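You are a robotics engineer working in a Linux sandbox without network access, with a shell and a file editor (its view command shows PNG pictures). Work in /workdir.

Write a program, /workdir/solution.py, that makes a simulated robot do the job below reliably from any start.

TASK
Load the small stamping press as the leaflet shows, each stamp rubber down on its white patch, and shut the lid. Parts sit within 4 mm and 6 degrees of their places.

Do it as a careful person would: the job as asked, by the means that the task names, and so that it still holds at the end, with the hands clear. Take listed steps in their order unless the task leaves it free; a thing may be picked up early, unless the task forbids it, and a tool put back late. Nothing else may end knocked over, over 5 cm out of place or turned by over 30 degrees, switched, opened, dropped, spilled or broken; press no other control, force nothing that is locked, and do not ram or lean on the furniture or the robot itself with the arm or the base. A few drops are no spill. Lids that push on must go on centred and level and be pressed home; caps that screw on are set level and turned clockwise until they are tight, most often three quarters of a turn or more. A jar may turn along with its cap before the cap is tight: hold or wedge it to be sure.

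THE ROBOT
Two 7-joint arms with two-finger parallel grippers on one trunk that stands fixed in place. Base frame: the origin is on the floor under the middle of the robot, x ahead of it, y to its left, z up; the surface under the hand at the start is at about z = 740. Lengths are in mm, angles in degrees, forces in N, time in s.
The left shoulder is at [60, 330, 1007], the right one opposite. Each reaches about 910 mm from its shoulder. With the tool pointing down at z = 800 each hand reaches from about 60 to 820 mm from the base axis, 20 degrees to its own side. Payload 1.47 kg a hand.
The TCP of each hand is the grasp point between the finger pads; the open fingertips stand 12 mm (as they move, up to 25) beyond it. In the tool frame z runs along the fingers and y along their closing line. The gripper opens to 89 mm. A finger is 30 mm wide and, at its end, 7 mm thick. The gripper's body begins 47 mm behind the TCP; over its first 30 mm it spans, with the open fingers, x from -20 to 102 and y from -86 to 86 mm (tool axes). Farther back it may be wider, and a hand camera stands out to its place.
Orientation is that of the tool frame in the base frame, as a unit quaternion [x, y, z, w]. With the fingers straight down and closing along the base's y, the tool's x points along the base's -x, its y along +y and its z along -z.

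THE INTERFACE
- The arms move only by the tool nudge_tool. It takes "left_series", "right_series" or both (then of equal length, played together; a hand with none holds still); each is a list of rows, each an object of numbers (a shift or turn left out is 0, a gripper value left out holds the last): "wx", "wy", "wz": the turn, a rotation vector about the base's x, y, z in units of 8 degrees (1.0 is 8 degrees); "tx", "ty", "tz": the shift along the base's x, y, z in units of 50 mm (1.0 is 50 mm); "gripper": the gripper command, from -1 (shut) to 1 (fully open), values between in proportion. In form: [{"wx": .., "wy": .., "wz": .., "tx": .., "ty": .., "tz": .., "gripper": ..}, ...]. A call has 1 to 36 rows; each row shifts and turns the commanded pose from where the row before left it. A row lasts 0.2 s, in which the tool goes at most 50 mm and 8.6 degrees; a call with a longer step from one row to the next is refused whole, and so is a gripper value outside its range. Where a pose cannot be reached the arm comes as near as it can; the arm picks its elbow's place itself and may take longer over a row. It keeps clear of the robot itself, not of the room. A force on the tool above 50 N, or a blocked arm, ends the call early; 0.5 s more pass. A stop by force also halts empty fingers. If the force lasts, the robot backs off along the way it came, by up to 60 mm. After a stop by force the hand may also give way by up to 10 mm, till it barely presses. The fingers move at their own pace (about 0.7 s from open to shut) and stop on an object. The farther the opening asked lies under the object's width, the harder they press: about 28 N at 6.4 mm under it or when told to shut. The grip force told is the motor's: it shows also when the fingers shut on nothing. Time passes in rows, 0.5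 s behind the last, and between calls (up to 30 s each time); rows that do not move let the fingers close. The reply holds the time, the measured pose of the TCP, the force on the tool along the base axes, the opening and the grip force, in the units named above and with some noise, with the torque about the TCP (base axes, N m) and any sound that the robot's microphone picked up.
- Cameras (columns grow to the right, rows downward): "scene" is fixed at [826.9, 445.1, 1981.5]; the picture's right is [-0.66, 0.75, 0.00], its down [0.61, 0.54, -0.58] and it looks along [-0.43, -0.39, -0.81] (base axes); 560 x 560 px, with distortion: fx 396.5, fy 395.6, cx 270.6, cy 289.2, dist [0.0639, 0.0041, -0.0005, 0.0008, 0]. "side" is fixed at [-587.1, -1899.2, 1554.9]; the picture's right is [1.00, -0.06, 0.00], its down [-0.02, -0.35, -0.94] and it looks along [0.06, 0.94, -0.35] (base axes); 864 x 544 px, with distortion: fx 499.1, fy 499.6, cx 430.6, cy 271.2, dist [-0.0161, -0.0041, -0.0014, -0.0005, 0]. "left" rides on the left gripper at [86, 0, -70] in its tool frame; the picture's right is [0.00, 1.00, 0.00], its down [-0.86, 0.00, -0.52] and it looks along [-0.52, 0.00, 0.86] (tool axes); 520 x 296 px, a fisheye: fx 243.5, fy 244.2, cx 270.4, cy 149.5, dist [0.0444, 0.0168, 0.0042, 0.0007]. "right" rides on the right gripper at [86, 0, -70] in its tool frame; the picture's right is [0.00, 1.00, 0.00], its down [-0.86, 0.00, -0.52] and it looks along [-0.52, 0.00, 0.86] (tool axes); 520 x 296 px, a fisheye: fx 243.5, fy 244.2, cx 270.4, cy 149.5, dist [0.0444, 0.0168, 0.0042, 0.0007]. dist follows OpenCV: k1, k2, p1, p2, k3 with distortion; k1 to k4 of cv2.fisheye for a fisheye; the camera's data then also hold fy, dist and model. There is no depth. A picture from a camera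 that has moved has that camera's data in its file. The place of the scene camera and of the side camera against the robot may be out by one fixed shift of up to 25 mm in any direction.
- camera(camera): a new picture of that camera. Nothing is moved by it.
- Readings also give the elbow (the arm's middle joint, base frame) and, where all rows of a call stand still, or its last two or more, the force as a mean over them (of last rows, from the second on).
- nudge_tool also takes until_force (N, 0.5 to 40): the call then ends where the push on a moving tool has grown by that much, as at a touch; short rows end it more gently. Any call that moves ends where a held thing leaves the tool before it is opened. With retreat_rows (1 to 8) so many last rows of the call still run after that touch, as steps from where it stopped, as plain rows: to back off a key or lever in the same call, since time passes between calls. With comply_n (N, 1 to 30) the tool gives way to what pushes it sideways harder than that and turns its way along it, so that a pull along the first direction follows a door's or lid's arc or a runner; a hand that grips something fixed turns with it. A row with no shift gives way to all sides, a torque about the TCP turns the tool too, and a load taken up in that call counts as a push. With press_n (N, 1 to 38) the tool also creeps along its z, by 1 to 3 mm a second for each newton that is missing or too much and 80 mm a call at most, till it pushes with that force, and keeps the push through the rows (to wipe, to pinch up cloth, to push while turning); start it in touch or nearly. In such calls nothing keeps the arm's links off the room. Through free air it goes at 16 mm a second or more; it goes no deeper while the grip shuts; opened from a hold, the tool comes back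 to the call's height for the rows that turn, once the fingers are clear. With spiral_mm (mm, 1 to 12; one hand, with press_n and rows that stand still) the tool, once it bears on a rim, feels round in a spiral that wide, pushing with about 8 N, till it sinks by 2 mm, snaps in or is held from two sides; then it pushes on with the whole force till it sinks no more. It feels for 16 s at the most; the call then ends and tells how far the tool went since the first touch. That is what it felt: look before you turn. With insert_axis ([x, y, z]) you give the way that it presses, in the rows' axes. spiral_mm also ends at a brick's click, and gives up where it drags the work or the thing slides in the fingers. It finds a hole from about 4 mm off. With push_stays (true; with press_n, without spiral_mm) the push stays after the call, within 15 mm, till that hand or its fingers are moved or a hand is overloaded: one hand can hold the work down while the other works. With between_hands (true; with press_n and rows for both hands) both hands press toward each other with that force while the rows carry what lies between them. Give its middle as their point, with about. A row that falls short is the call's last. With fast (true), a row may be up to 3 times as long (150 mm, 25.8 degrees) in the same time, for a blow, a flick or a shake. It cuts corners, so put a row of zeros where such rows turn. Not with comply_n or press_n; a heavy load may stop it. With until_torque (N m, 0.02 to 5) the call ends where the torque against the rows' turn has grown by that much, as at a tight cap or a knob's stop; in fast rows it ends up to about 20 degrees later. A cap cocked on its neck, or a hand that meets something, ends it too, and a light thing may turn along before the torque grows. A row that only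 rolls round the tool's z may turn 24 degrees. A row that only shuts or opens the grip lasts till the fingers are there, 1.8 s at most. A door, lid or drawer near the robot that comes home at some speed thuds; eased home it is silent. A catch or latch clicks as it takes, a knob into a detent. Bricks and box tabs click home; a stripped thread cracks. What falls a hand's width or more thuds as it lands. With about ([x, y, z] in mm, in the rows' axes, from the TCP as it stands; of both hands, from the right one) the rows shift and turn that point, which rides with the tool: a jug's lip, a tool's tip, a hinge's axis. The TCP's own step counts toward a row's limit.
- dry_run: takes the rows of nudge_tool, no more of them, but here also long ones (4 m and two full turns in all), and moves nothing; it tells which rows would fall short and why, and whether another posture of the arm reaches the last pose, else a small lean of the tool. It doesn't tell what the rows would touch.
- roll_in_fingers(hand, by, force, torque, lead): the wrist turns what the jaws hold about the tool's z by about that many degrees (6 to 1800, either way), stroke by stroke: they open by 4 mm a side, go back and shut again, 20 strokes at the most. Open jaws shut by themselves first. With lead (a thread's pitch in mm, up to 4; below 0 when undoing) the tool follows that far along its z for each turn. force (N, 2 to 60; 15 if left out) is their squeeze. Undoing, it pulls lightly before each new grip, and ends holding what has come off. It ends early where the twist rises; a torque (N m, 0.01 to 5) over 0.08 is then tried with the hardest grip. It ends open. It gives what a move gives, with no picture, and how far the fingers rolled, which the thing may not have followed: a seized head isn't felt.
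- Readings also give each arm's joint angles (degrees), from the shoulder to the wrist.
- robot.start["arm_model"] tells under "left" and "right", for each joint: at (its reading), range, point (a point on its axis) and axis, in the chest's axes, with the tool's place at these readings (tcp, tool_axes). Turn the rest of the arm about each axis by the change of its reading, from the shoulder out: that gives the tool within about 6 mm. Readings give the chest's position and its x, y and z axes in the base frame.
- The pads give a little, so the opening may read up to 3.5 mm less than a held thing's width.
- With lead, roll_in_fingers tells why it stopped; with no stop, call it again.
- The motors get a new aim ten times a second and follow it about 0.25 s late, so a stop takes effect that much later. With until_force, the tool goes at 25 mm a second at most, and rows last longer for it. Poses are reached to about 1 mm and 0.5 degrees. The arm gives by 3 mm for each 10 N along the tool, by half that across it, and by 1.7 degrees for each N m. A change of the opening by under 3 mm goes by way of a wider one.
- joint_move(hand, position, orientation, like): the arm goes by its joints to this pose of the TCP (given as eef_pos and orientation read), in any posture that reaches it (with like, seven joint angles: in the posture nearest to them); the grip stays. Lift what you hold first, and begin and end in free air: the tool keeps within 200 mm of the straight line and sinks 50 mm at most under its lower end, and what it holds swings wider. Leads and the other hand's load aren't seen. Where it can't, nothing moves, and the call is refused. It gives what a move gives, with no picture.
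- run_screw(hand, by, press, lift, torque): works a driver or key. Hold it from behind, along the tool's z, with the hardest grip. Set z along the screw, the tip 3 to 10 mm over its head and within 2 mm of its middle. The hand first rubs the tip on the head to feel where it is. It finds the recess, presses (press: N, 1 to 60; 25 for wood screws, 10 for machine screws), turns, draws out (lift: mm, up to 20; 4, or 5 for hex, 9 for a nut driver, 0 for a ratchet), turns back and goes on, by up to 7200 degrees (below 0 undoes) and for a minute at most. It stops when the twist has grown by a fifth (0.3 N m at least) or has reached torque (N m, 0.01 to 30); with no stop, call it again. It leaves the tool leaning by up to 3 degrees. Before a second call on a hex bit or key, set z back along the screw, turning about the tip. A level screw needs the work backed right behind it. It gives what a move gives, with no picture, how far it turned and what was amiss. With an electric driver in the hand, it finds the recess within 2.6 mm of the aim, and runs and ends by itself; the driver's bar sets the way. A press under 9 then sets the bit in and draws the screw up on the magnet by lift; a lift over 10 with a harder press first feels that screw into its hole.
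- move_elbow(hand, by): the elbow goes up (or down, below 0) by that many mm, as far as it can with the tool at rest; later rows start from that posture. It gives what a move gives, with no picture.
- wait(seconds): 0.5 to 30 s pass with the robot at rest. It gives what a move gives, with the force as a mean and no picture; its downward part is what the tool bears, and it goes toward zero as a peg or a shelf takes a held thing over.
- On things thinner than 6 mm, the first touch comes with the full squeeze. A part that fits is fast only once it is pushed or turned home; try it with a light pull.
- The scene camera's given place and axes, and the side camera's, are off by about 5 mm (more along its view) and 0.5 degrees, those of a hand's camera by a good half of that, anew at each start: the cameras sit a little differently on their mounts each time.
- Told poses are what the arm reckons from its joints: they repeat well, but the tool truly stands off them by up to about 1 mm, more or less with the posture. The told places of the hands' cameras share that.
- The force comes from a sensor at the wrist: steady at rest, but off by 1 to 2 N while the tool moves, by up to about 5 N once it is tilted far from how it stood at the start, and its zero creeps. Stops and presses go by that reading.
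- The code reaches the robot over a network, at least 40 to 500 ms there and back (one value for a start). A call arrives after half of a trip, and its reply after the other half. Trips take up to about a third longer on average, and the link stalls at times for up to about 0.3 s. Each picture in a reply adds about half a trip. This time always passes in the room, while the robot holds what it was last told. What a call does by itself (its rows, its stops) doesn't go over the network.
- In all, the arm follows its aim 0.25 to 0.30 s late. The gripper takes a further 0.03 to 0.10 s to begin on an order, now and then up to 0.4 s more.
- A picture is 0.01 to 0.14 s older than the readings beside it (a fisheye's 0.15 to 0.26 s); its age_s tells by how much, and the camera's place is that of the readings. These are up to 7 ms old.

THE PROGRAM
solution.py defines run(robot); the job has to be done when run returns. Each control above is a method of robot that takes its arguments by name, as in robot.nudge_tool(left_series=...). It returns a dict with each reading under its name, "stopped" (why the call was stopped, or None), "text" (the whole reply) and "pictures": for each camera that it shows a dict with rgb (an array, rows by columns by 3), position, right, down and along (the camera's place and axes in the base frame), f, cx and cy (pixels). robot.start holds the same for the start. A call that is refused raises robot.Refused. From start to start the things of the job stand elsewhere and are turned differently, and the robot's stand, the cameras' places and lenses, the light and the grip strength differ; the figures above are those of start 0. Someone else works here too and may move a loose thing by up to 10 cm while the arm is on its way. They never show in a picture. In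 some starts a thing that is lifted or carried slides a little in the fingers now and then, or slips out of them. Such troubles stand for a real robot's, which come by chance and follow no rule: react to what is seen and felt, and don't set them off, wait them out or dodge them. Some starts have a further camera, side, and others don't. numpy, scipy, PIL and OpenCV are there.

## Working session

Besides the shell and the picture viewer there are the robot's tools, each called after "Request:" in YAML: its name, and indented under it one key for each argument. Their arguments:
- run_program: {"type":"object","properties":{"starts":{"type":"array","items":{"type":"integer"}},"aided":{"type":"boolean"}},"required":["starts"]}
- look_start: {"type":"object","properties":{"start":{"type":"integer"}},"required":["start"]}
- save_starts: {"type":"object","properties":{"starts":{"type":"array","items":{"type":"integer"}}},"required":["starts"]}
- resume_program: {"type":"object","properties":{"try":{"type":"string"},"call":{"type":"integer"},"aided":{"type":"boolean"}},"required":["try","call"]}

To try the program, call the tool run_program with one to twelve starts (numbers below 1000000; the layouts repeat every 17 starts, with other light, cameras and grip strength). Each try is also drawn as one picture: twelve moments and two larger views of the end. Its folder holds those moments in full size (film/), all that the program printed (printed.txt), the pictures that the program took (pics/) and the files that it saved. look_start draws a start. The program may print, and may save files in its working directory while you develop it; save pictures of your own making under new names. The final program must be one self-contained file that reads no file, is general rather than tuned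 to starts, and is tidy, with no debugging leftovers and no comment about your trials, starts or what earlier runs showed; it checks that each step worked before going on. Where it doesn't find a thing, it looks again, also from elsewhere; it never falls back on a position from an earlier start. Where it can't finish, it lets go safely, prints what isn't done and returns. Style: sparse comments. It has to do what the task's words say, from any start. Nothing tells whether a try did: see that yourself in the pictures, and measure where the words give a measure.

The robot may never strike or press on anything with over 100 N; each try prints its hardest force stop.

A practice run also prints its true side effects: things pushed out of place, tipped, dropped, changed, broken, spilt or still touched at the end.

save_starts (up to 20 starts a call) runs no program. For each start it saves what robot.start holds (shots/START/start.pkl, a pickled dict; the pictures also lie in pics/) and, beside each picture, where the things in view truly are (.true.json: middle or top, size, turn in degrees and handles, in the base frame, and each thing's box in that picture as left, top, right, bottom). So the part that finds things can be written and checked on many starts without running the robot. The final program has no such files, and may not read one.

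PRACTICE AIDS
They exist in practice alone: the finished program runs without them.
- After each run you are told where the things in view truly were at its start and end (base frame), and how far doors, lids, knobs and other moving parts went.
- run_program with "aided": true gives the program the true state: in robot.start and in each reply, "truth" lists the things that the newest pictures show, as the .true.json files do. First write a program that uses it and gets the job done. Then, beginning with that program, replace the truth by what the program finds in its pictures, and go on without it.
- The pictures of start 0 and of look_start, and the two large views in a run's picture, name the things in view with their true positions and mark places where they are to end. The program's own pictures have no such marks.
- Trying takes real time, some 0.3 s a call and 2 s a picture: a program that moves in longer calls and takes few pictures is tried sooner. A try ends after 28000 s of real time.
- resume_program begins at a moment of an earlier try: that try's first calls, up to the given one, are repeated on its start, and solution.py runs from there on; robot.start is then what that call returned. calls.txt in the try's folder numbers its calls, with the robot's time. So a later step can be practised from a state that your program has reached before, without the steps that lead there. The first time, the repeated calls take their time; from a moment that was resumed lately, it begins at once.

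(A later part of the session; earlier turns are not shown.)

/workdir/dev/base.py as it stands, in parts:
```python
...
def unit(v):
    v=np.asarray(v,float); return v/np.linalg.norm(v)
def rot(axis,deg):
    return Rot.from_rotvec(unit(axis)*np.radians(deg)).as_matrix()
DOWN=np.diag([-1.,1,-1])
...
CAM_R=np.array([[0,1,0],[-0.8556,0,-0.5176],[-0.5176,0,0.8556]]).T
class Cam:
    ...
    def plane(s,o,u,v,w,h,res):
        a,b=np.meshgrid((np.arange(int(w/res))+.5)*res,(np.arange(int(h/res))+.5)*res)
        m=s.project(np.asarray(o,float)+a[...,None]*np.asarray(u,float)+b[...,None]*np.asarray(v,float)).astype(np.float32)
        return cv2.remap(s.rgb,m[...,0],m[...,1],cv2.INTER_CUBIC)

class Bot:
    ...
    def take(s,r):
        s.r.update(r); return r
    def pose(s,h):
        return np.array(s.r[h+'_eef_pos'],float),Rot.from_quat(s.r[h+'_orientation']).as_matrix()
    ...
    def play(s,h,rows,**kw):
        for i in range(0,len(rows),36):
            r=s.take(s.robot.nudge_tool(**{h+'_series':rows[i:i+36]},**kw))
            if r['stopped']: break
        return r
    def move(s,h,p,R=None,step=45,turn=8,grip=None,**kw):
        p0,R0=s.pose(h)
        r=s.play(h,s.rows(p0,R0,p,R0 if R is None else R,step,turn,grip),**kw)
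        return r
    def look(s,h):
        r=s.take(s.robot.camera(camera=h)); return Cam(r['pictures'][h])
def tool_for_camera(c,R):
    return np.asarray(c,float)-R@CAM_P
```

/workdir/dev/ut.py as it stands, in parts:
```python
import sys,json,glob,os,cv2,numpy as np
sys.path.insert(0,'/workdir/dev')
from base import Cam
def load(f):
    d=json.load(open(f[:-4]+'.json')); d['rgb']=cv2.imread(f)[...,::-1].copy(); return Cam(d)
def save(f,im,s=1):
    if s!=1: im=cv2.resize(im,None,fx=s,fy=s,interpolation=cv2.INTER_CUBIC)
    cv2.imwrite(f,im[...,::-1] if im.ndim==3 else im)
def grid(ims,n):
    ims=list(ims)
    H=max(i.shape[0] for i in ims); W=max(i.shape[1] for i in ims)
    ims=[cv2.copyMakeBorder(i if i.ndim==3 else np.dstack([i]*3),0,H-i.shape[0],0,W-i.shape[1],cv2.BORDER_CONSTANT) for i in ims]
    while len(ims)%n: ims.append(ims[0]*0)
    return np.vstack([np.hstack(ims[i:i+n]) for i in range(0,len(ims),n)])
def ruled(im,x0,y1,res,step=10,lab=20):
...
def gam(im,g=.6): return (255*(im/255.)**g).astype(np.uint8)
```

View /workdir/v/a.png

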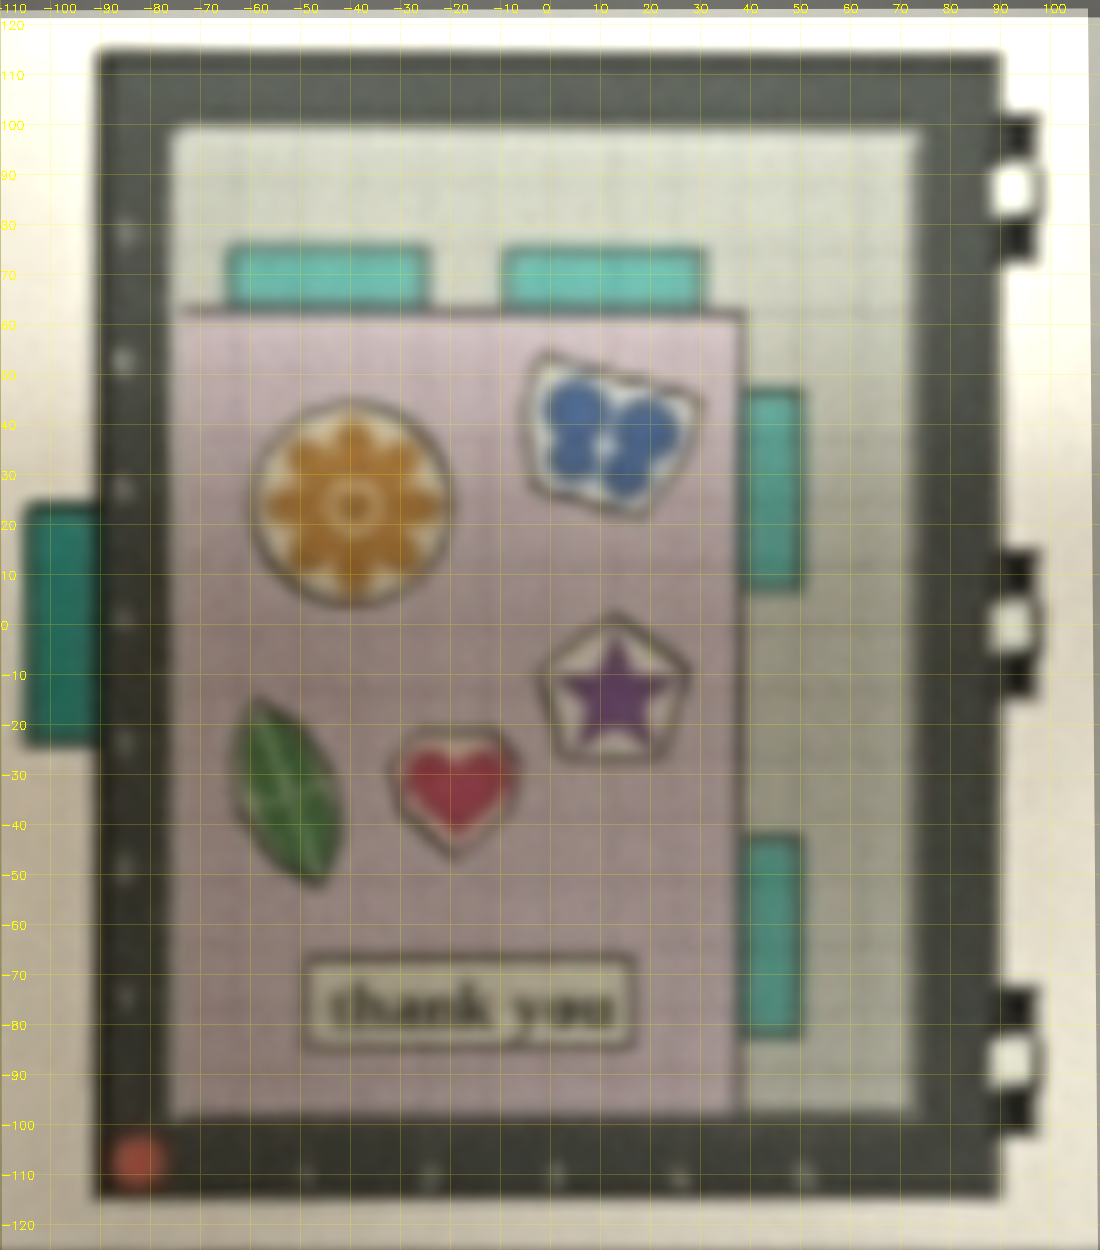

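```bash
cd /workdir; cat >> dev/base.py <<'E'

def skew_rot(a,t):
    c,s=np.cos(t),np.sin(t); x,y,z=a; k=1-c
    return np.array([[c+x*x*k,x*y*k-z*s,x*z*k+y*s],[x*y*k+z*s,c+y*y*k,y*z*k-x*s],[x*z*k-y*s,y*z*k+x*s,c+z*z*k]])
class Kin:
    def __init__(s,m,chest):
        s.at=np.array(m['at']); s.rng=np.array(m['range']); s.pt=np.array(m['point'])+chest
        s.ax=np.array([unit(a) for a in m['axis']]); s.tcp=np.array(m['tcp'])+chest
        s.R0=Rot.from_matrix(np.array(m['tool_axes']).T).as_matrix()
    def fk(s,q):
        R=np.eye(3); t=np.zeros(3); P=np.zeros((7,3)); A=np.zeros((7,3))
        for i,d in enumerate(np.radians(q-s.at)):
            P[i]=R@s.pt[i]+t; A[i]=R@s.ax[i]
            R=R@skew_rot(s.ax[i],d); t=P[i]-R@s.pt[i]
        return R@s.tcp+t,R@s.R0,P,A
    def ik(s,p,R,q,margin=3,iters=60):
        q=np.array(q,float); lo,hi=s.rng[:,0]+margin,s.rng[:,1]-margin
        for _ in range(iters):
            p1,R1,P,A=s.fk(q)
            e=np.r_[(p-p1)/300,cv2.Rodrigues(R@R1.T)[0].ravel()]
            if np.abs(e).max()<1e-3: return q
            J=np.r_[np.cross(A,p1-P).T/300,A.T]
            e*=min(1,.4/np.linalg.norm(e))
            for _ in range(3):
                d=np.degrees(J.T@np.linalg.solve(J@J.T+1e-3*np.eye(6),e))
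                out=((q>=hi)&(d>0))|((q<=lo)&(d<0))
                if not out.any(): break
                J[:,out]=0
            q=np.clip(q+d,lo,hi)
        return None
E
python3 - <<'E'
import sys; sys.path.insert(0,'dev')
from ut import *
from base import *
import pickle
np.set_printoptions(precision=2,suppress=True)
d=pickle.load(open('shots/0/start.pkl','rb'))
K={h:Kin(d['arm_model'][h],np.array(d['chest position'])) for h in ('left','right')}
print(K['right'].fk(np.array([27.4, 50.0, 1.4, 68.3, -29.3, 34.7, -131.5]))[:2], Rot.from_quat([0.001, 0.957, 0.0, 0.291]).as_matrix())
print(K['left'].fk(np.array([50.8, -44.3, -51.4, 126.9, -33.2, 85.3, -168.1]))[:2])
for h in K: print(K[h].fk(np.zeros(7)))
for s in range(17):
    d=pickle.load(open(f'shots/{s}/start.pkl','rb'))
    print(s,d['left_eef_pos'],d['left_joint angles'],d['right_eef_pos'],d['right_joint angles'],d['chest position'],list(d['pictures']), d['pictures']['left']['f'],d['pictures']['left']['rgb'].shape)
E
```

```text
(array([764.68,   8.61, 883.57]), array([[-0.83,  0.  ,  0.55],
       [ 0.  ,  1.  , -0.  ],
       [-0.55,  0.  , -0.83]])) [[-0.83  0.    0.56]
 [ 0.    1.   -0.  ]
 [-0.56  0.   -0.83]]
(array([ 399.69,  450.12, 1029.37]), array([[-1.,  0.,  0.],
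       [ 0.,  1., -0.],
       [-0., -0., -1.]]))
(array([ -40.86,  329.72, 1889.07]), array([[-1.,  0.,  0.],
       [-0., -1., -0.],
       [ 0., -0.,  1.]]), array([[  60.  ,  329.9 , 1006.8 ],
       [  60.  ,  329.9 , 1006.8 ],
       [  59.98,  329.93, 1299.77],
       [ 112.56,  329.89, 1299.8 ],
       [  35.11,  329.89, 1642.22],
       [  35.11,  329.89, 1642.22],
       [ -40.91,  329.8 , 1739.27]]), array([[ 0.,  0., -1.],
       [-0.,  1.,  0.],
       [-0., -0., -1.],
       [-0.,  1., -0.],
       [-0.,  0., -1.],
       [-0.,  1., -0.],
       [-0.,  0., -1.]]))
(array([ -41.07, -330.05, 1889.17]), array([[-1., -0.,  0.],
       [ 0., -1., -0.],
       [ 0., -0.,  1.]]), array([[  60.  , -330.1 , 1006.8 ],
       [  60.  , -330.1 , 1006.8 ],
       [  59.98, -330.09, 1299.84],
       [ 112.48, -330.09, 1299.82],
       [  34.99, -330.04, 1642.33],
       [  34.99, -330.04, 1642.33],
       [ -41.04, -330.06, 1739.37]]), array([[ 0.,  0.,  1.],
       [-0.,  1.,  0.],
       [ 0., -0.,  1.],
       [ 0.,  1., -0.],
       [ 0.,  0.,  1.],
       [ 0.,  1., -0.],
       [ 0., -0.,  1.]]))
0 [436.3, 245.5, 1024.5] [57.3, -23.5, -37.9, 125.2, -14.8, 74.2, -154.2] [451.2, -102.6, 1028.3] [30.3, -5.0, -0.1, 112.4, -0.1, 72.6, -149.8] [-0.0, -0.1, 1006.8] ['scene', 'right', 'left', 'side'] 243.5 (296, 520, 3)
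1 [403.6, 226.5, 1054.9] [82.6, -40.4, -47.5, 123.6, -28.7, 86.7, -135.3] [449.5, -110.3, 1042.5] [34.9, -6.2, -5.1, 111.4, -0.6, 74.9, -150.1] [0.2, -0.0, 1006.9] ['scene', 'right', 'left', 'side'] 243.5 (296, 520, 3)
2 [245.9, 557.3, 1053.4] [-41.3, -36.9, -6.8, 134.9, -4.1, 81.8, 133.9] [385.6, -68.5, 1076.1] [37.2, -11.9, 1.5, 111.6, 0.2, 80.3, -141.4] [-0.1, -0.0, 1006.9] ['scene', 'right', 'left', 'side'] 243.5 (296, 520, 3)
3 [419.8, 195.0, 1054.8] [38.5, -19.2, -15.1, 121.1, -5.1, 77.5, -154.7] [443.7, -131.1, 1000.4] [53.1, -9.1, -24.1, 120.4, -4.0, 68.0, -149.3] [0.1, 0.1, 1006.9] ['scene', 'right', 'left', 'side'] 243.5 (296, 520, 3)
4 [368.2, 133.4, 1075.0] [61.2, -24.2, -22.8, 120.6, -9.2, 82.0, -138.4] [507.0, -246.6, 986.8] [80.8, -9.7, -66.8, 117.5, -9.7, 66.6, -161.7] [-0.0, -0.1, 1006.9] ['scene', 'right', 'left', 'side'] 243.5 (296, 520, 3)
5 [420.0, 194.5, 1044.6] [38.7, -19.1, -15.4, 122.7, -5.1, 75.8, -154.6] [488.3, -282.5, 1013.2] [73.0, -19.1, -59.1, 118.4, -17.2, 72.4, -159.4] [-0.1, 0.0, 1007.0] ['scene', 'right', 'left', 'side'] 243.5 (296, 520, 3)
6 [489.5, 359.8, 1033.4] [72.0, -26.1, -63.6, 115.1, -23.9, 78.2, -163.9] [378.5, -101.2, 1068.3] [49.1, -17.3, -11.4, 117.6, -3.4, 79.4, -141.2] [-0.1, -0.0, 1007.1] ['scene', 'right', 'left', 'side'] 243.5 (296, 520, 3)
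7 [420.9, 273.5, 1043.7] [56.2, -29.4, -37.7, 125.5, -17.8, 79.1, -154.4] [381.6, -88.2, 1081.7] [46.1, -14.9, -7.8, 113.4, -2.0, 81.4, -141.2] [-0.1, 0.0, 1006.9] ['scene', 'right', 'left', 'side'] 243.5 (296, 520, 3)
8 [410.4, 214.5, 1042.2] [37.6, -22.4, -16.2, 125.7, -6.3, 76.0, -155.8] [436.7, -154.7, 1031.6] [83.5, -21.0, -50.4, 119.0, -16.8, 75.2, -140.7] [-0.1, -0.0, 1006.9] ['scene', 'right', 'left', 'side'] 243.5 (296, 520, 3)
9 [228.5, 570.7, 1086.0] [-48.0, -35.9, -4.8, 129.1, -2.8, 86.7, 128.3] [459.4, -56.9, 990.4] [27.4, 1.9, 7.1, 110.9, -0.3, 67.2, -145.4] [-0.0, -0.3, 1006.9] ['scene', 'right', 'left', 'side'] 243.5 (296, 520, 3)
10 [234.1, 566.5, 1055.7] [-45.7, -36.8, -5.7, 134.6, -3.5, 82.1, 130.2] [451.6, -102.0, 1049.3] [29.2, -5.2, 0.9, 109.1, 0.1, 76.0, -149.9] [-0.1, -0.0, 1007.0] ['scene', 'right', 'left', 'side'] 243.5 (296, 520, 3)
11 [287.8, 515.5, 1017.8] [-42.4, -36.7, 2.5, 140.9, 1.5, 75.9, 139.3] [420.7, -192.6, 1018.7] [80.7, -29.9, -49.3, 125.5, -22.9, 76.0, -138.8] [-0.1, 0.1, 1007.1] ['scene', 'right', 'left', 'side'] 243.5 (296, 520, 3)
12 [488.5, 326.1, 982.3] [74.8, -23.5, -66.0, 122.5, -23.0, 69.2, -160.7] [432.8, -164.6, 1059.0] [85.0, -24.2, -50.2, 115.8, -18.6, 80.7, -139.5] [-0.1, -0.1, 1007.0] ['scene', 'right', 'left', 'side'] 243.5 (296, 520, 3)
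13 [393.0, 243.8, 1091.0] [43.6, -28.3, -21.8, 121.1, -10.2, 85.6, -155.0] [452.9, -98.4, 1034.3] [30.5, -4.6, 0.0, 110.9, 0.0, 73.5, -149.5] [0.1, -0.1, 1007.2] ['scene', 'right', 'left', 'side'] 243.5 (296, 520, 3)
14 [412.1, 210.5, 1059.4] [84.0, -36.5, -48.4, 121.1, -26.5, 85.5, -135.9] [452.7, -95.7, 1043.2] [30.6, -4.3, 0.2, 109.2, 0.0, 75.1, -149.2] [0.1, 0.1, 1007.0] ['scene', 'right', 'left', 'side'] 243.5 (296, 520, 3)
15 [610.4, 246.4, 987.2] [-28.2, 21.1, 44.2, 92.9, -15.3, 72.2, -161.1] [428.9, -173.2, 1076.7] [83.8, -25.5, -48.5, 113.9, -18.9, 84.0, -139.7] [0.1, -0.1, 1007.0] ['scene', 'right', 'left', 'side'] 243.5 (296, 520, 3)
16 [493.4, 204.6, 983.1] [100.3, -21.9, -75.6, 117.9, -22.7, 69.3, -145.8] [363.9, -144.1, 1090.2] [58.7, -25.5, -20.9, 119.4, -9.0, 84.8, -139.6] [-0.0, 0.0, 1007.1] ['scene', 'right', 'left', 'side'] 243.5 (296, 520, 3)
```

```bash
cd /workdir; cat > dev/e1.py <<'E'
def grip(b,h,mm):
    return b.play(h,[{'gripper':float(np.clip(mm/44.5-1,-1,1))}])
def run(robot):
    b=Bot(robot)
    R=rot(Z,-90)@rot(Y,-59)@DOWN
    b.move('left',[400,300,1050])
    b.move('right',[450,-120,1000])
    b.move('left',tool_for_camera([450,150,1060],R),R)
    print(b.r['text'])
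    for yaw in (0,-90):
        b.move('right',[450,-120,1000],rot(Z,yaw)@DOWN)
        for g in (89,30,0):
            grip(b,'right',g); b.look('left'); print(b.pose('right'),b.r['right_opening'])
    b.move('right',[400,-300,900],DOWN)
    for g in (89,70,55,40,25,12,0):
        grip(b,'right',g)
        b.move('right',[400,-300,772],DOWN)
        b.look('right')
        r=b.move('right',[400,-300,740],DOWN,step=1,until_force=2)
        b.take(robot.wait(seconds=.5))
        print(g,b.r['right_opening'],b.r['right_eef_pos'],b.r['right_ft_force'],r['stopped'])
        b.move('right',[400,-300,775],DOWN)
    print(r['text'])
E
cat dev/base.py dev/e1.py > solution.py
```

```text
(no output)
```

Request:
run_program:
  starts: [0]

```text
start 0: the program ran to its end; ended at 72 s after 60 calls; force stops 0; side effects: none; picture: runs/005_start0/film.png
truly, at the start (base frame, mm): small stamping press middle [484.0, 15.0, 749.0], turned 122.0 degrees; daisy rubber stamp middle [695.0, 362.0, 752.0], turned 90.0 degrees; butterfly rubber stamp middle [695.0, 298.0, 752.0], turned 90.0 degrees; star rubber stamp middle [697.0, 234.0, 752.0], turned 90.0 degrees; leaf rubber stamp middle [628.0, 370.0, 752.0], turned 90.0 degrees; heart rubber stamp middle [628.0, 322.0, 752.0], turned 90.0 degrees; greeting rubber stamp middle [628.0, 248.0, 752.0], turned 90.0 degrees; teal magnet middle [599.0, 461.0, 744.0], turned -16.0 degrees; teal magnet middle [710.0, 146.0, 744.0], turned -157.0 degrees; teal magnet middle [531.0, 409.0, 751.0], turned 55.0 degrees; teal magnet middle [775.0, 287.0, 744.0], turned -21.0 degrees; lilac card panel middle [618.0, -277.0, 803.0], turned -98.0 degrees; magnetic grid sheet middle [613.0, -316.0, 820.0], turned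 -98.0 degrees; thick foam pad middle [608.0, -356.0, 820.0], turned 82.0 degrees; small press lid middle [384.0, 176.0, 760.0], turned to 178.0 degrees (shut 0.0, open 178.0); stamp board middle [610.0, 300.0, 744.0], turned -90.0 degrees
truly, at the end (base frame, mm): small stamping press middle [484.0, 15.0, 749.0], turned 122.0 degrees; daisy rubber stamp middle [695.0, 362.0, 752.0], turned 90.0 degrees; butterfly rubber stamp middle [695.0, 298.0, 752.0], turned 90.0 degrees; star rubber stamp middle [697.0, 234.0, 752.0], turned 90.0 degrees; leaf rubber stamp middle [628.0, 370.0, 752.0], turned 90.0 degrees; heart rubber stamp middle [628.0, 322.0, 752.0], turned 90.0 degrees; greeting rubber stamp middle [628.0, 248.0, 752.0], turned 90.0 degrees; teal magnet middle [599.0, 461.0, 744.0], turned -16.0 degrees; teal magnet middle [710.0, 146.0, 744.0], turned -157.0 degrees; teal magnet middle [531.0, 409.0, 751.0], turned 55.0 degrees; teal magnet middle [775.0, 287.0, 744.0], turned -21.0 degrees; lilac card panel middle [618.0, -277.0, 803.0], turned -98.0 degrees; magnetic grid sheet middle [613.0, -316.0, 820.0], turned -98.0 degrees; thick foam pad middle [608.0, -356.0, 820.0], turned 82.0 degrees; sheet holder middle [613.0, -316.0, 756.0], turned -98.0 degrees; stall tray middle [480.0, -354.0, 532.0], turned 180.0 degrees
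truly, parts that move: small press lid turns from 0 (shut) to 178 (open) degrees: 178 at the start, 178 to 178 on the way, 178 at the end
   [ 0.999996  ,  0.        , -0.00282885],
       [-0.00282885,  0.        , -0.999996  ]])) 0.0
89 88.4 [400.9, -299.5, 752.5] [0.8, -0.2, 0.6] stopped in row 21 (right hand): the force on the tool changed by as much as was asked; the commanded pose now lies on the row's line, as far along as the tool got
70 70.4 [400.0, -299.6, 758.8] [0.1, 0.0, -0.3] stopped in row 16 (right hand): the force on the tool changed by as much as was asked; the commanded pose now lies on the row's line, as far along as the tool got
55 54.4 [399.7, -300.5, 762.2] [0.2, -0.1, 0.0] stopped in row 12 (right hand): the force on the tool changed by as much as was asked; the commanded pose now lies on the row's line, as far along as the tool got
40 39.6 [399.6, -300.1, 764.5] [0.1, 0.1, 0.0] stopped in row 10 (right hand): the force on the tool changed by as much as was asked; the commanded pose now lies on the row's line, as far along as the tool got
25 24.4 [400.1, -299.6, 765.4] [0.0, -0.2, 0.0] stopped in row 9 (right hand): the force on the tool changed by as much as was asked; the commanded pose now lies on the row's line, as far along as the tool got
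12 11.6 [400.3, -299.9, 765.6] [0.1, -0.4, -0.2] stopped in row 8 (right hand): the force on the tool changed by as much as was asked; the commanded pose now lies on the row's line, as far along as the tool got
0 0.0 [400.3, -299.9, 764.7] [0.1, -0.3, -0.2] stopped in row 9 (right hand): the force on the tool changed by as much as was asked; the commanded pose now lies on the row's line, as far along as the tool got
t: 69.5
left_eef_pos: [441.7, 81.4, 1092.1]
left_orientation: [0.542, 0.718, -0.308, 0.309]
left_ft_force: [-1.6, -0.3, -1.1]
left_torque: [-0.09, -0.15, 0.19]
left_opening: 88.8
left_gripper_force: 0.0
left_joint angles: [134.3, -115.6, -44.2, 130.1, -78.4, 89.1, -175.2]
left_elbow: [282.0, 504.8, 913.9]
right_eef_pos: [400.2, -299.9, 764.6]
right_orientation: [-0.001, 1.0, -0.003, -0.001]
right_ft_force: [0.1, -0.1, 0.0]
right_torque: [0.02, 0.02, 0.0]
right_opening: 0.0
right_gripper_force: 22.6
right_joint angles: [1.6, 2.0, 3.5, 155.3, -1.1, 22.8, -174.0]
right_elbow: [123.0, -324.9, 1298.0]
right joints allow a turn about the tool's z of: [350.0, 0.0]
chest position: [-0.0, -0.1, 1006.8]
chest axes: [[1.0, 0.0, 0.0], [0.0, 1.0, 0.0], [0.0, 0.0, 1.0]]
stopped in row 9 (right hand): the force on the tool changed by as much as was asked; the commanded pose now lies on the row's line, as far along as the tool got
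```

```bash
cd /workdir; python3 - <<'E'
import sys; sys.path.insert(0,'dev')
from ut import *
from base import *
fs=sorted(glob.glob('runs/005_start0/pics/*.png'))[4:]
print(fs)
ims=[]
for i in (0,2,3,4,5):
    im=load(fs[i]).plane(np.array([450+150,-120,1000+270]),-X,-Z,300,320,.6)
    ims.append(ruled(gam(im),-150,270,.6))
ims.append(gam(load(fs[5]).rgb))
save('v/a.png',grid(ims,3))
save('v/b.png',grid([gam(load(f).rgb) for f in (fs[6],fs[9],fs[11],fs[12])],2))
E
```

```text
['runs/005_start0/pics/007_left.png', 'runs/005_start0/pics/009_left.png', 'runs/005_start0/pics/011_left.png', 'runs/005_start0/pics/015_left.png', 'runs/005_start0/pics/017_left.png', 'runs/005_start0/pics/019_left.png', 'runs/005_start0/pics/024_right.png', 'runs/005_start0/pics/031_right.png', 'runs/005_start0/pics/038_right.png', 'runs/005_start0/pics/045_right.png', 'runs/005_start0/pics/052_right.png', 'runs/005_start0/pics/059_right.png', 'runs/005_start0/pics/066_right.png']
```

View /workdir/v/a.png

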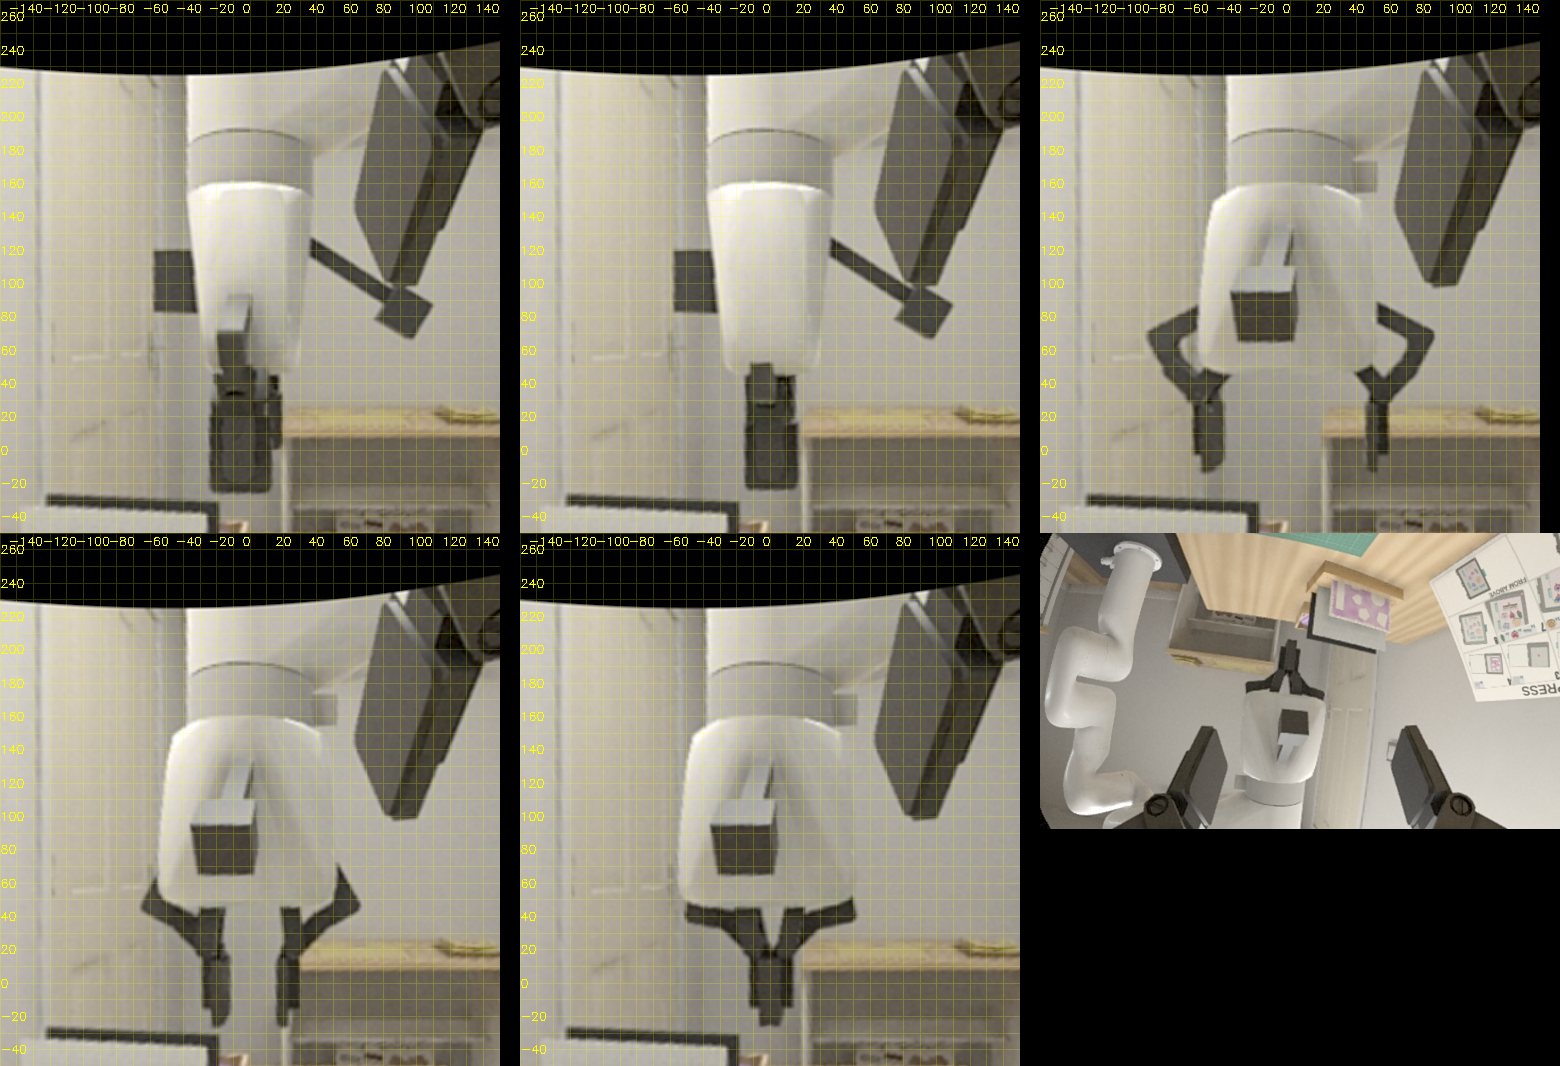

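View /workdir/v/b.png

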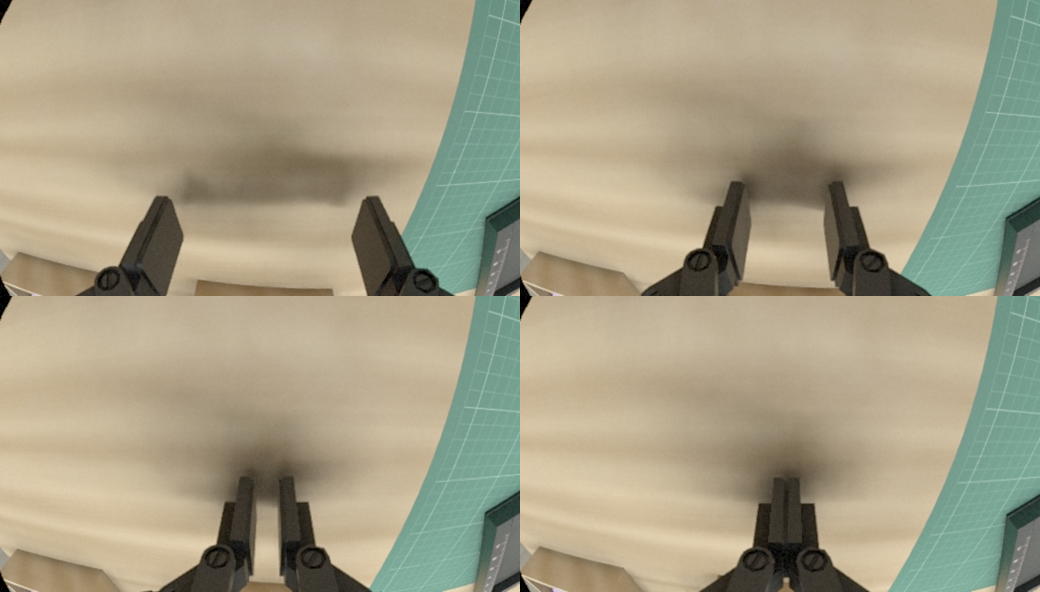

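```bash
cd /workdir; cat >> dev/base.py <<'E'
def grip(b,h,mm,n=1):
    return b.play(h,[{'gripper':float(np.clip(mm/44.5-1,-1,1))}]*n)
def tip(w): return 25.5-55+np.sqrt(55**2-(w/2-8.5)**2)
def frame(y,z):
    y=unit(y); z=unit(z); return np.c_[np.cross(y,z),y,z]
def truth(b,name):
    r=b.robot.camera(camera='scene'); return [t for t in r['truth'] if name in t['name']]
def brief(b,h,r=None):
    return '%s F%s T%s op %s gf %s q%s %s'%(b.r[h+'_eef_pos'],b.r[h+'_ft_force'],b.r[h+'_torque'],b.r[h+'_opening'],b.r[h+'_gripper_force'],np.round(b.r[h+'_joint angles']).astype(int),'' if r is None else [l for l in r['text'].split('\n') if not l.startswith(('t:','left_','right_','chest','right joints','left joints'))])
def aim(eye,at):
    a=unit(np.asarray(at,float)-eye); r=unit(np.cross(Z,a)); Rc=np.c_[r,np.cross(a,r),a]
    R=Rc@CAM_R.T; return tool_for_camera(eye,R),R
def jmove(b,h,p,R,like=None):
    kw={} if like is None else {'like':[float(x) for x in like]}
    return b.take(b.robot.joint_move(hand=h,position=[float(x) for x in p],orientation=[float(x) for x in Rot.from_matrix(R).as_quat()],**kw))
E
cat > dev/e2.py <<'E'
def run(robot):
    b=Bot(robot); h='right'
    T={t['name']:t for t in robot.start['truth']}
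    P=rot(Z,T['small stamping press']['yaw']); c=np.array(T['small stamping press']['centre'])-P[:,0]*4; c[2]=743
    jmove(b,'left',*aim(np.array([640,260,900.]),c+[0,0,30])); print(brief(b,'left'))
    for name in ['thick foam pad']:
        t=T[name]; n=-rot(Z,T['lilac card panel']['yaw'])@X; top=np.array(t['centre']); top[2]=t['foot_top_z'][1]
        L=t['size'][0]; g=18
        R=frame(n,-Z); p=top+Z*(25-g)
        r=b.move(h,p+Z*60,R,grip=-0.5); print(brief(b,h,r)); b.look(h)
        r=b.move(h,p,R,step=10,until_force=5); print(brief(b,h,r))
        r=grip(b,h,0); print(brief(b,h,r)); b.look(h)
        r=b.move(h,p+Z*40,R,step=5); print(brief(b,h,r))
        r=b.move(h,p+Z*200,R); print(brief(b,h,r)); b.look(h)
        a=np.radians(50); d=P[:,0]
        z=d*np.cos(a)-Z*np.sin(a); y=d*np.sin(a)+Z*np.cos(a)
        R2=frame(y,z); foot=c+d*66; p2=foot-z*(L-g+25)
        p0,R0=b.pose(h)
        rows=b.rows(p0,R0,p2+Z*100,R2,1000,170)+b.rows(p2+Z*100,R2,p2,R2,1000,170)
        r=robot.dry_run(right_series=rows); print(r)
        r=b.move(h,p2+Z*100,R2); print(brief(b,h,r)); b.look(h); b.look('left')
        r=b.move(h,p2+Z*25,R2); print(brief(b,h,r)); b.look(h); b.look('left'); print(truth(b,name))
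        r=b.move(h,p2-Z*6,R2,step=1,until_force=1.5); print(brief(b,h,r)); b.look(h); b.look('left'); print(truth(b,name))
        p3=b.pose(h)[0]+Z*1
        r=b.move(h,p3+d*12,R2,step=1,until_force=1.5); print(brief(b,h,r)); b.look(h); b.look('left'); print(truth(b,name))
        r=grip(b,h,20); print(brief(b,h,r)); b.look(h); b.look('left'); print(truth(b,name))
        foot=c+d*75
        for al in (40,30,20,12,6):
            e=foot+L*(-d*np.cos(np.radians(al))+Z*np.sin(np.radians(al)))
            p=e+y*10-z*(25.5-12)
            r=b.move(h,p,R2,step=5,until_force=3); print(al,brief(b,h,r)); b.look('left'); print(truth(b,name))
        r=b.move(h,p-d*30+Z*20,R2,step=5,until_force=3); print(al,brief(b,h,r)); b.look('left'); print(truth(b,name))
E
cat dev/base.py dev/e2.py > solution.py
```

```text
(no output)
```

Request:
run_program:
  starts: [0]
  aided: true

```text
start 0: the program ran to its end; ended at 45 s after 47 calls; force stops 0; side effects: none; picture: runs/006_start0/film.png
truly, at the start (base frame, mm): small stamping press middle [484.0, 15.0, 749.0], turned 122.0 degrees; daisy rubber stamp middle [695.0, 362.0, 752.0], turned 90.0 degrees; butterfly rubber stamp middle [695.0, 298.0, 752.0], turned 90.0 degrees; star rubber stamp middle [697.0, 234.0, 752.0], turned 90.0 degrees; leaf rubber stamp middle [628.0, 370.0, 752.0], turned 90.0 degrees; heart rubber stamp middle [628.0, 322.0, 752.0], turned 90.0 degrees; greeting rubber stamp middle [628.0, 248.0, 752.0], turned 90.0 degrees; teal magnet middle [599.0, 461.0, 744.0], turned -16.0 degrees; teal magnet middle [710.0, 146.0, 744.0], turned -157.0 degrees; teal magnet middle [531.0, 409.0, 751.0], turned 55.0 degrees; teal magnet middle [775.0, 287.0, 744.0], turned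 -21.0 degrees; lilac card panel middle [618.0, -277.0, 803.0], turned -98.0 degrees; magnetic grid sheet middle [613.0, -316.0, 820.0], turned -98.0 degrees; thick foam pad middle [608.0, -356.0, 820.0], turned 82.0 degrees; small press lid middle [384.0, 176.0, 760.0], turned to 178.0 degrees (shut 0.0, open 178.0); stamp board middle [610.0, 300.0, 744.0], turned -90.0 degrees
truly, at the end (base frame, mm): small stamping press middle [484.0, 15.0, 749.0], turned 122.0 degrees; daisy rubber stamp middle [695.0, 362.0, 752.0], turned 90.0 degrees; butterfly rubber stamp middle [695.0, 298.0, 752.0], turned 90.0 degrees; star rubber stamp middle [697.0, 234.0, 752.0], turned 90.0 degrees; leaf rubber stamp middle [628.0, 370.0, 752.0], turned 90.0 degrees; heart rubber stamp middle [628.0, 322.0, 752.0], turned 90.0 degrees; greeting rubber stamp middle [628.0, 248.0, 752.0], turned 90.0 degrees; teal magnet middle [599.0, 461.0, 744.0], turned -16.0 degrees; teal magnet middle [710.0, 146.0, 744.0], turned -157.0 degrees; teal magnet middle [531.0, 409.0, 751.0], turned 55.0 degrees; teal magnet middle [775.0, 287.0, 744.0], turned -21.0 degrees; lilac card panel middle [618.0, -277.0, 803.0], turned -99.0 degrees; magnetic grid sheet middle [613.0, -316.0, 820.0], turned -98.0 degrees; thick foam pad middle [484.0, 11.0, 753.0], turned -58.0 degrees; stamp board middle [610.0, 300.0, 744.0], turned -90.0 degrees; small press lid middle [384.0, 176.0, 760.0], turned to 178.0 degrees (shut 0.0, open 178.0)
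truly, parts that move: small press lid turns from 0 (shut) to 178 (open) degrees: 178 at the start, 178 to 178 on the way, 178 at the end
t': 50, 'foot_top_z': [757.0, 874.0]}]
[498.8, -8.9, 877.5] F[-0.7, -1.6, -0.2] T[0.19, -0.11, -0.16] op 4.0 gf 25.6 q[ -38   66   80  105  -29   60 -166] ["stopped in row 12 (right hand): the force on the tool changed by as much as was asked; the commanded pose now lies on the row's line, as far along as the tool got"]
[{'name': 'thick foam pad', 'centre': [470.0, 34.0, 816.0], 'size': [148.0, 196.0, 4.0], 'yaw': -57.0, 'tilt': 50, 'foot_top_z': [757.0, 875.0]}]
[498.2, -8.2, 878.6] F[-0.4, -1.6, 0.0] T[0.17, -0.06, -0.12] op 20.0 gf 0.2 q[ -38   66   80  105  -29   60 -166] []
[{'name': 'thick foam pad', 'centre': [472.0, 32.0, 810.0], 'size': [148.0, 196.0, 4.0], 'yaw': -55.0, 'tilt': 51, 'foot_top_z': [744.0, 876.0]}]
40 [507.4, -22.1, 854.8] F[-0.6, -1.3, 0.0] T[0.13, -0.07, -0.12] op 20.0 gf 0.0 q[ -39   68   78  105  -30   59 -168] []
[{'name': 'thick foam pad', 'centre': [477.0, 23.0, 800.0], 'size': [148.0, 196.0, 4.0], 'yaw': -57.0, 'tilt': 40, 'foot_top_z': [744.0, 856.0]}]
30 [514.2, -34.2, 834.6] F[-0.1, -1.4, 0.1] T[0.13, -0.03, -0.09] op 20.0 gf 0.4 q[ -40   72   78  104  -35   60 -168] []
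[{'name': 'thick foam pad', 'centre': [480.0, 18.0, 789.0], 'size': [148.0, 196.0, 4.0], 'yaw': -57.0, 'tilt': 30, 'foot_top_z': [744.0, 835.0]}]
20 [520.7, -43.5, 810.6] F[-0.6, -1.2, -0.2] T[0.14, -0.08, -0.12] op 20.0 gf 0.0 q[ -40   74   76  103  -36   60 -170] []
[{'name': 'thick foam pad', 'centre': [483.0, 14.0, 777.0], 'size': [148.0, 196.0, 4.0], 'yaw': -58.0, 'tilt': 19, 'foot_top_z': [744.0, 809.0]}]
12 [523.8, -48.7, 790.7] F[-0.2, -1.4, -0.1] T[0.16, -0.04, -0.1] op 20.0 gf 0.0 q[ -40   76   74  102  -37   59 -171] []
[{'name': 'thick foam pad', 'centre': [484.0, 13.0, 766.0], 'size': [148.0, 196.0, 4.0], 'yaw': -58.0, 'tilt': 11, 'foot_top_z': [744.0, 788.0]}]
6 [524.5, -49.5, 787.0] F[-0.5, -1.7, 0.8] T[0.13, -0.06, -0.12] op 20.0 gf 0.0 q[ -40   76   74  103  -37   58 -171] ["stopped in row 3 (right hand): the force on the tool changed by as much as was asked; the commanded pose now lies on the row's line, as far along as the tool got"]
[{'name': 'thick foam pad', 'centre': [485.0, 12.0, 764.0], 'size': [148.0, 196.0, 4.0], 'yaw': -58.0, 'tilt': 9, 'foot_top_z': [744.0, 784.0]}]
6 [540.6, -76.2, 795.5] F[-0.8, -1.6, 0.0] T[0.18, -0.08, -0.15] op 20.0 gf 0.1 q[ -42   78   76   99  -39   64 -172] []
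[{'name': 'thick foam pad', 'centre': [484.0, 11.0, 753.0], 'size': [148.0, 196.0, 4.0], 'yaw': -58.0, 'tilt': 4, 'foot_top_z': [744.0, 762.0]}]
```

```bash
cd /workdir; d=$(ls -d runs/* | tail -1); cut -c1-420 $d/printed.txt; cat > dev/sheet.py <<'E'
import sys; sys.path.insert(0,'/workdir/dev')
from ut import *
d=sys.argv[1]; pat=sys.argv[2]; a=int(sys.argv[3]) if len(sys.argv)>3 else 0; e=int(sys.argv[4]) if len(sys.argv)>4 else 999
fs=[f for f in sorted(glob.glob(d+'/pics/*.png')) if any(p in f for p in pat.split(','))][a:e]
ims=[]
for f in fs:
    im=gam(cv2.imread(f)[...,::-1],.75)
    if 'flip' in sys.argv: im=im[::-1,::-1]
    im=np.ascontiguousarray(im); cv2.putText(im,os.path.basename(f)[:-4],(4,14),0,.5,(255,255,0),1); ims.append(im)
save('/workdir/v/a.png',grid(ims,3)); print(len(fs))
E
python3 dev/sheet.py $d left,right 0 21 flip
```

```text
[581.8, 165.1, 892.1] F[-0.5, 0.2, -0.3] T[-0.05, -0.03, 0.06] op 88.8 gf 0.1 q[ 17  32 -16  90  39  82  47] 
[608.1, -354.3, 961.4] F[0.2, -0.1, -0.4] T[0.01, 0.03, 0.0] op 22.8 gf 0.1 q[   0   15   -3   98    1   66 -175] []
[608.5, -357.8, 900.5] F[-0.3, -0.1, -0.1] T[0.02, -0.03, 0.0] op 22.8 gf 0.1 q[  -1   19   -3  104    1   57 -176] []
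[608.5, -357.3, 900.5] F[0.1, 0.6, -0.1] T[0.12, 0.02, 0.07] op 4.0 gf 25.7 q[   0   18   -3  105    1   57 -175] []
[607.1, -356.6, 941.2] F[0.0, -0.1, -0.5] T[0.01, 0.01, -0.01] op 4.0 gf 25.6 q[  -1   16   -2  100    0   64 -175] []
[608.6, -356.5, 1099.9] F[0.3, -0.1, -0.6] T[0.0, 0.05, -0.01] op 4.0 gf 26.4 q[  -2   16   -2   76    0   89 -175] []
{'stopped': None, 'text': 'every row is in reach', 'every row is in reach': '', 'truth': [{'name': 'small stamping press', 'centre': [484.0, 15.0, 749.0], 'size': [189.0, 230.0, 18.0], 'yaw': 122.0, 'tilt': 0, 'foot_top_z': [740.0, 758.0]}, {'name': 'daisy rubber stamp', 'centre': [695.0, 362.0, 752.0], 'size': [40.0, 40.0, 8.0], 'yaw': 90.0, 'tilt': 180, 'foot_top_z': [748.0, 756.0]}, {'name': 'butterfly rubber stam
[504.6, -16.7, 962.3] F[-0.3, -2.0, 0.3] T[0.17, -0.07, -0.13] op 4.0 gf 25.5 q[ -38   49   78  101   -8   65 -175] []
[504.2, -16.8, 887.0] F[-0.3, -1.6, 0.1] T[0.15, -0.05, -0.11] op 4.0 gf 26.2 q[ -39   63   79  105  -25   60 -169] []
[{'name': 'thick foam pad', 'centre': [475.0, 26.0, 824.0], 'size': [148.0, 196.0, 4.0], 'yaw': -57.0, 'tilt': 50, 'foot_top_z': [766.0, 883.0]}]
[503.3, -17.5, 876.7] F[-0.5, -1.3, 0.4] T[0.14, -0.04, -0.11] op 4.0 gf 25.6 q[ -39   67   80  105  -29   60 -167] ["stopped in row 11 (right hand): the force on the tool changed by as much as was asked; the commanded pose now lies on the row's line, as far along as the tool got"]
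[{'name': 'thick foam pad', 'centre': [474.0, 26.0, 815.0], 'size': [148.0, 196.0, 4.0], 'yaw': -57.0, 'tilt': 50, 'foot_top_z': [757.0, 874.0]}]
[498.8, -8.9, 877.5] F[-0.7, -1.6, -0.2] T[0.19, -0.11, -0.16] op 4.0 gf 25.6 q[ -38   66   80  105  -29   60 -166] ["stopped in row 12 (right hand): the force on the tool changed by as much as was asked; the commanded pose now lies on the row's line, as far along as the tool got"]
[{'name': 'thick foam pad', 'centre': [470.0, 34.0, 816.0], 'size': [148.0, 196.0, 4.0], 'yaw': -57.0, 'tilt': 50, 'foot_top_z': [757.0, 875.0]}]
[498.2, -8.2, 878.6] F[-0.4, -1.6, 0.0] T[0.17, -0.06, -0.12] op 20.0 gf 0.2 q[ -38   66   80  105  -29   60 -166] []
[{'name': 'thick foam pad', 'centre': [472.0, 32.0, 810.0], 'size': [148.0, 196.0, 4.0], 'yaw': -55.0, 'tilt': 51, 'foot_top_z': [744.0, 876.0]}]
40 [507.4, -22.1, 854.8] F[-0.6, -1.3, 0.0] T[0.13, -0.07, -0.12] op 20.0 gf 0.0 q[ -39   68   78  105  -30   59 -168] []
[{'name': 'thick foam pad', 'centre': [477.0, 23.0, 800.0], 'size': [148.0, 196.0, 4.0], 'yaw': -57.0, 'tilt': 40, 'foot_top_z': [744.0, 856.0]}]
30 [514.2, -34.2, 834.6] F[-0.1, -1.4, 0.1] T[0.13, -0.03, -0.09] op 20.0 gf 0.4 q[ -40   72   78  104  -35   60 -168] []
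[{'name': 'thick foam pad', 'centre': [480.0, 18.0, 789.0], 'size': [148.0, 196.0, 4.0], 'yaw': -57.0, 'tilt': 30, 'foot_top_z': [744.0, 835.0]}]
20 [520.7, -43.5, 810.6] F[-0.6, -1.2, -0.2] T[0.14, -0.08, -0.12] op 20.0 gf 0.0 q[ -40   74   76  103  -36   60 -170] []
[{'name': 'thick foam pad', 'centre': [483.0, 14.0, 777.0], 'size': [148.0, 196.0, 4.0], 'yaw': -58.0, 'tilt': 19, 'foot_top_z': [744.0, 809.0]}]
12 [523.8, -48.7, 790.7] F[-0.2, -1.4, -0.1] T[0.16, -0.04, -0.1] op 20.0 gf 0.0 q[ -40   76   74  102  -37   59 -171] []
[{'name': 'thick foam pad', 'centre': [484.0, 13.0, 766.0], 'size': [148.0, 196.0, 4.0], 'yaw': -58.0, 'tilt': 11, 'foot_top_z': [744.0, 788.0]}]
6 [524.5, -49.5, 787.0] F[-0.5, -1.7, 0.8] T[0.13, -0.06, -0.12] op 20.0 gf 0.0 q[ -40   76   74  103  -37   58 -171] ["stopped in row 3 (right hand): the force on the tool changed by as much as was asked; the commanded pose now lies on the row's line, as far along as the tool got"]
[{'name': 'thick foam pad', 'centre': [485.0, 12.0, 764.0], 'size': [148.0, 196.0, 4.0], 'yaw': -58.0, 'tilt': 9, 'foot_top_z': [744.0, 784.0]}]
6 [540.6, -76.2, 795.5] F[-0.8, -1.6, 0.0] T[0.18, -0.08, -0.15] op 20.0 gf 0.1 q[ -42   78   76   99  -39   64 -172] []
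[{'name': 'thick foam pad', 'centre': [484.0, 11.0, 753.0], 'size': [148.0, 196.0, 4.0], 'yaw': -58.0, 'tilt': 4, 'foot_top_z': [744.0, 762.0]}]
21
```

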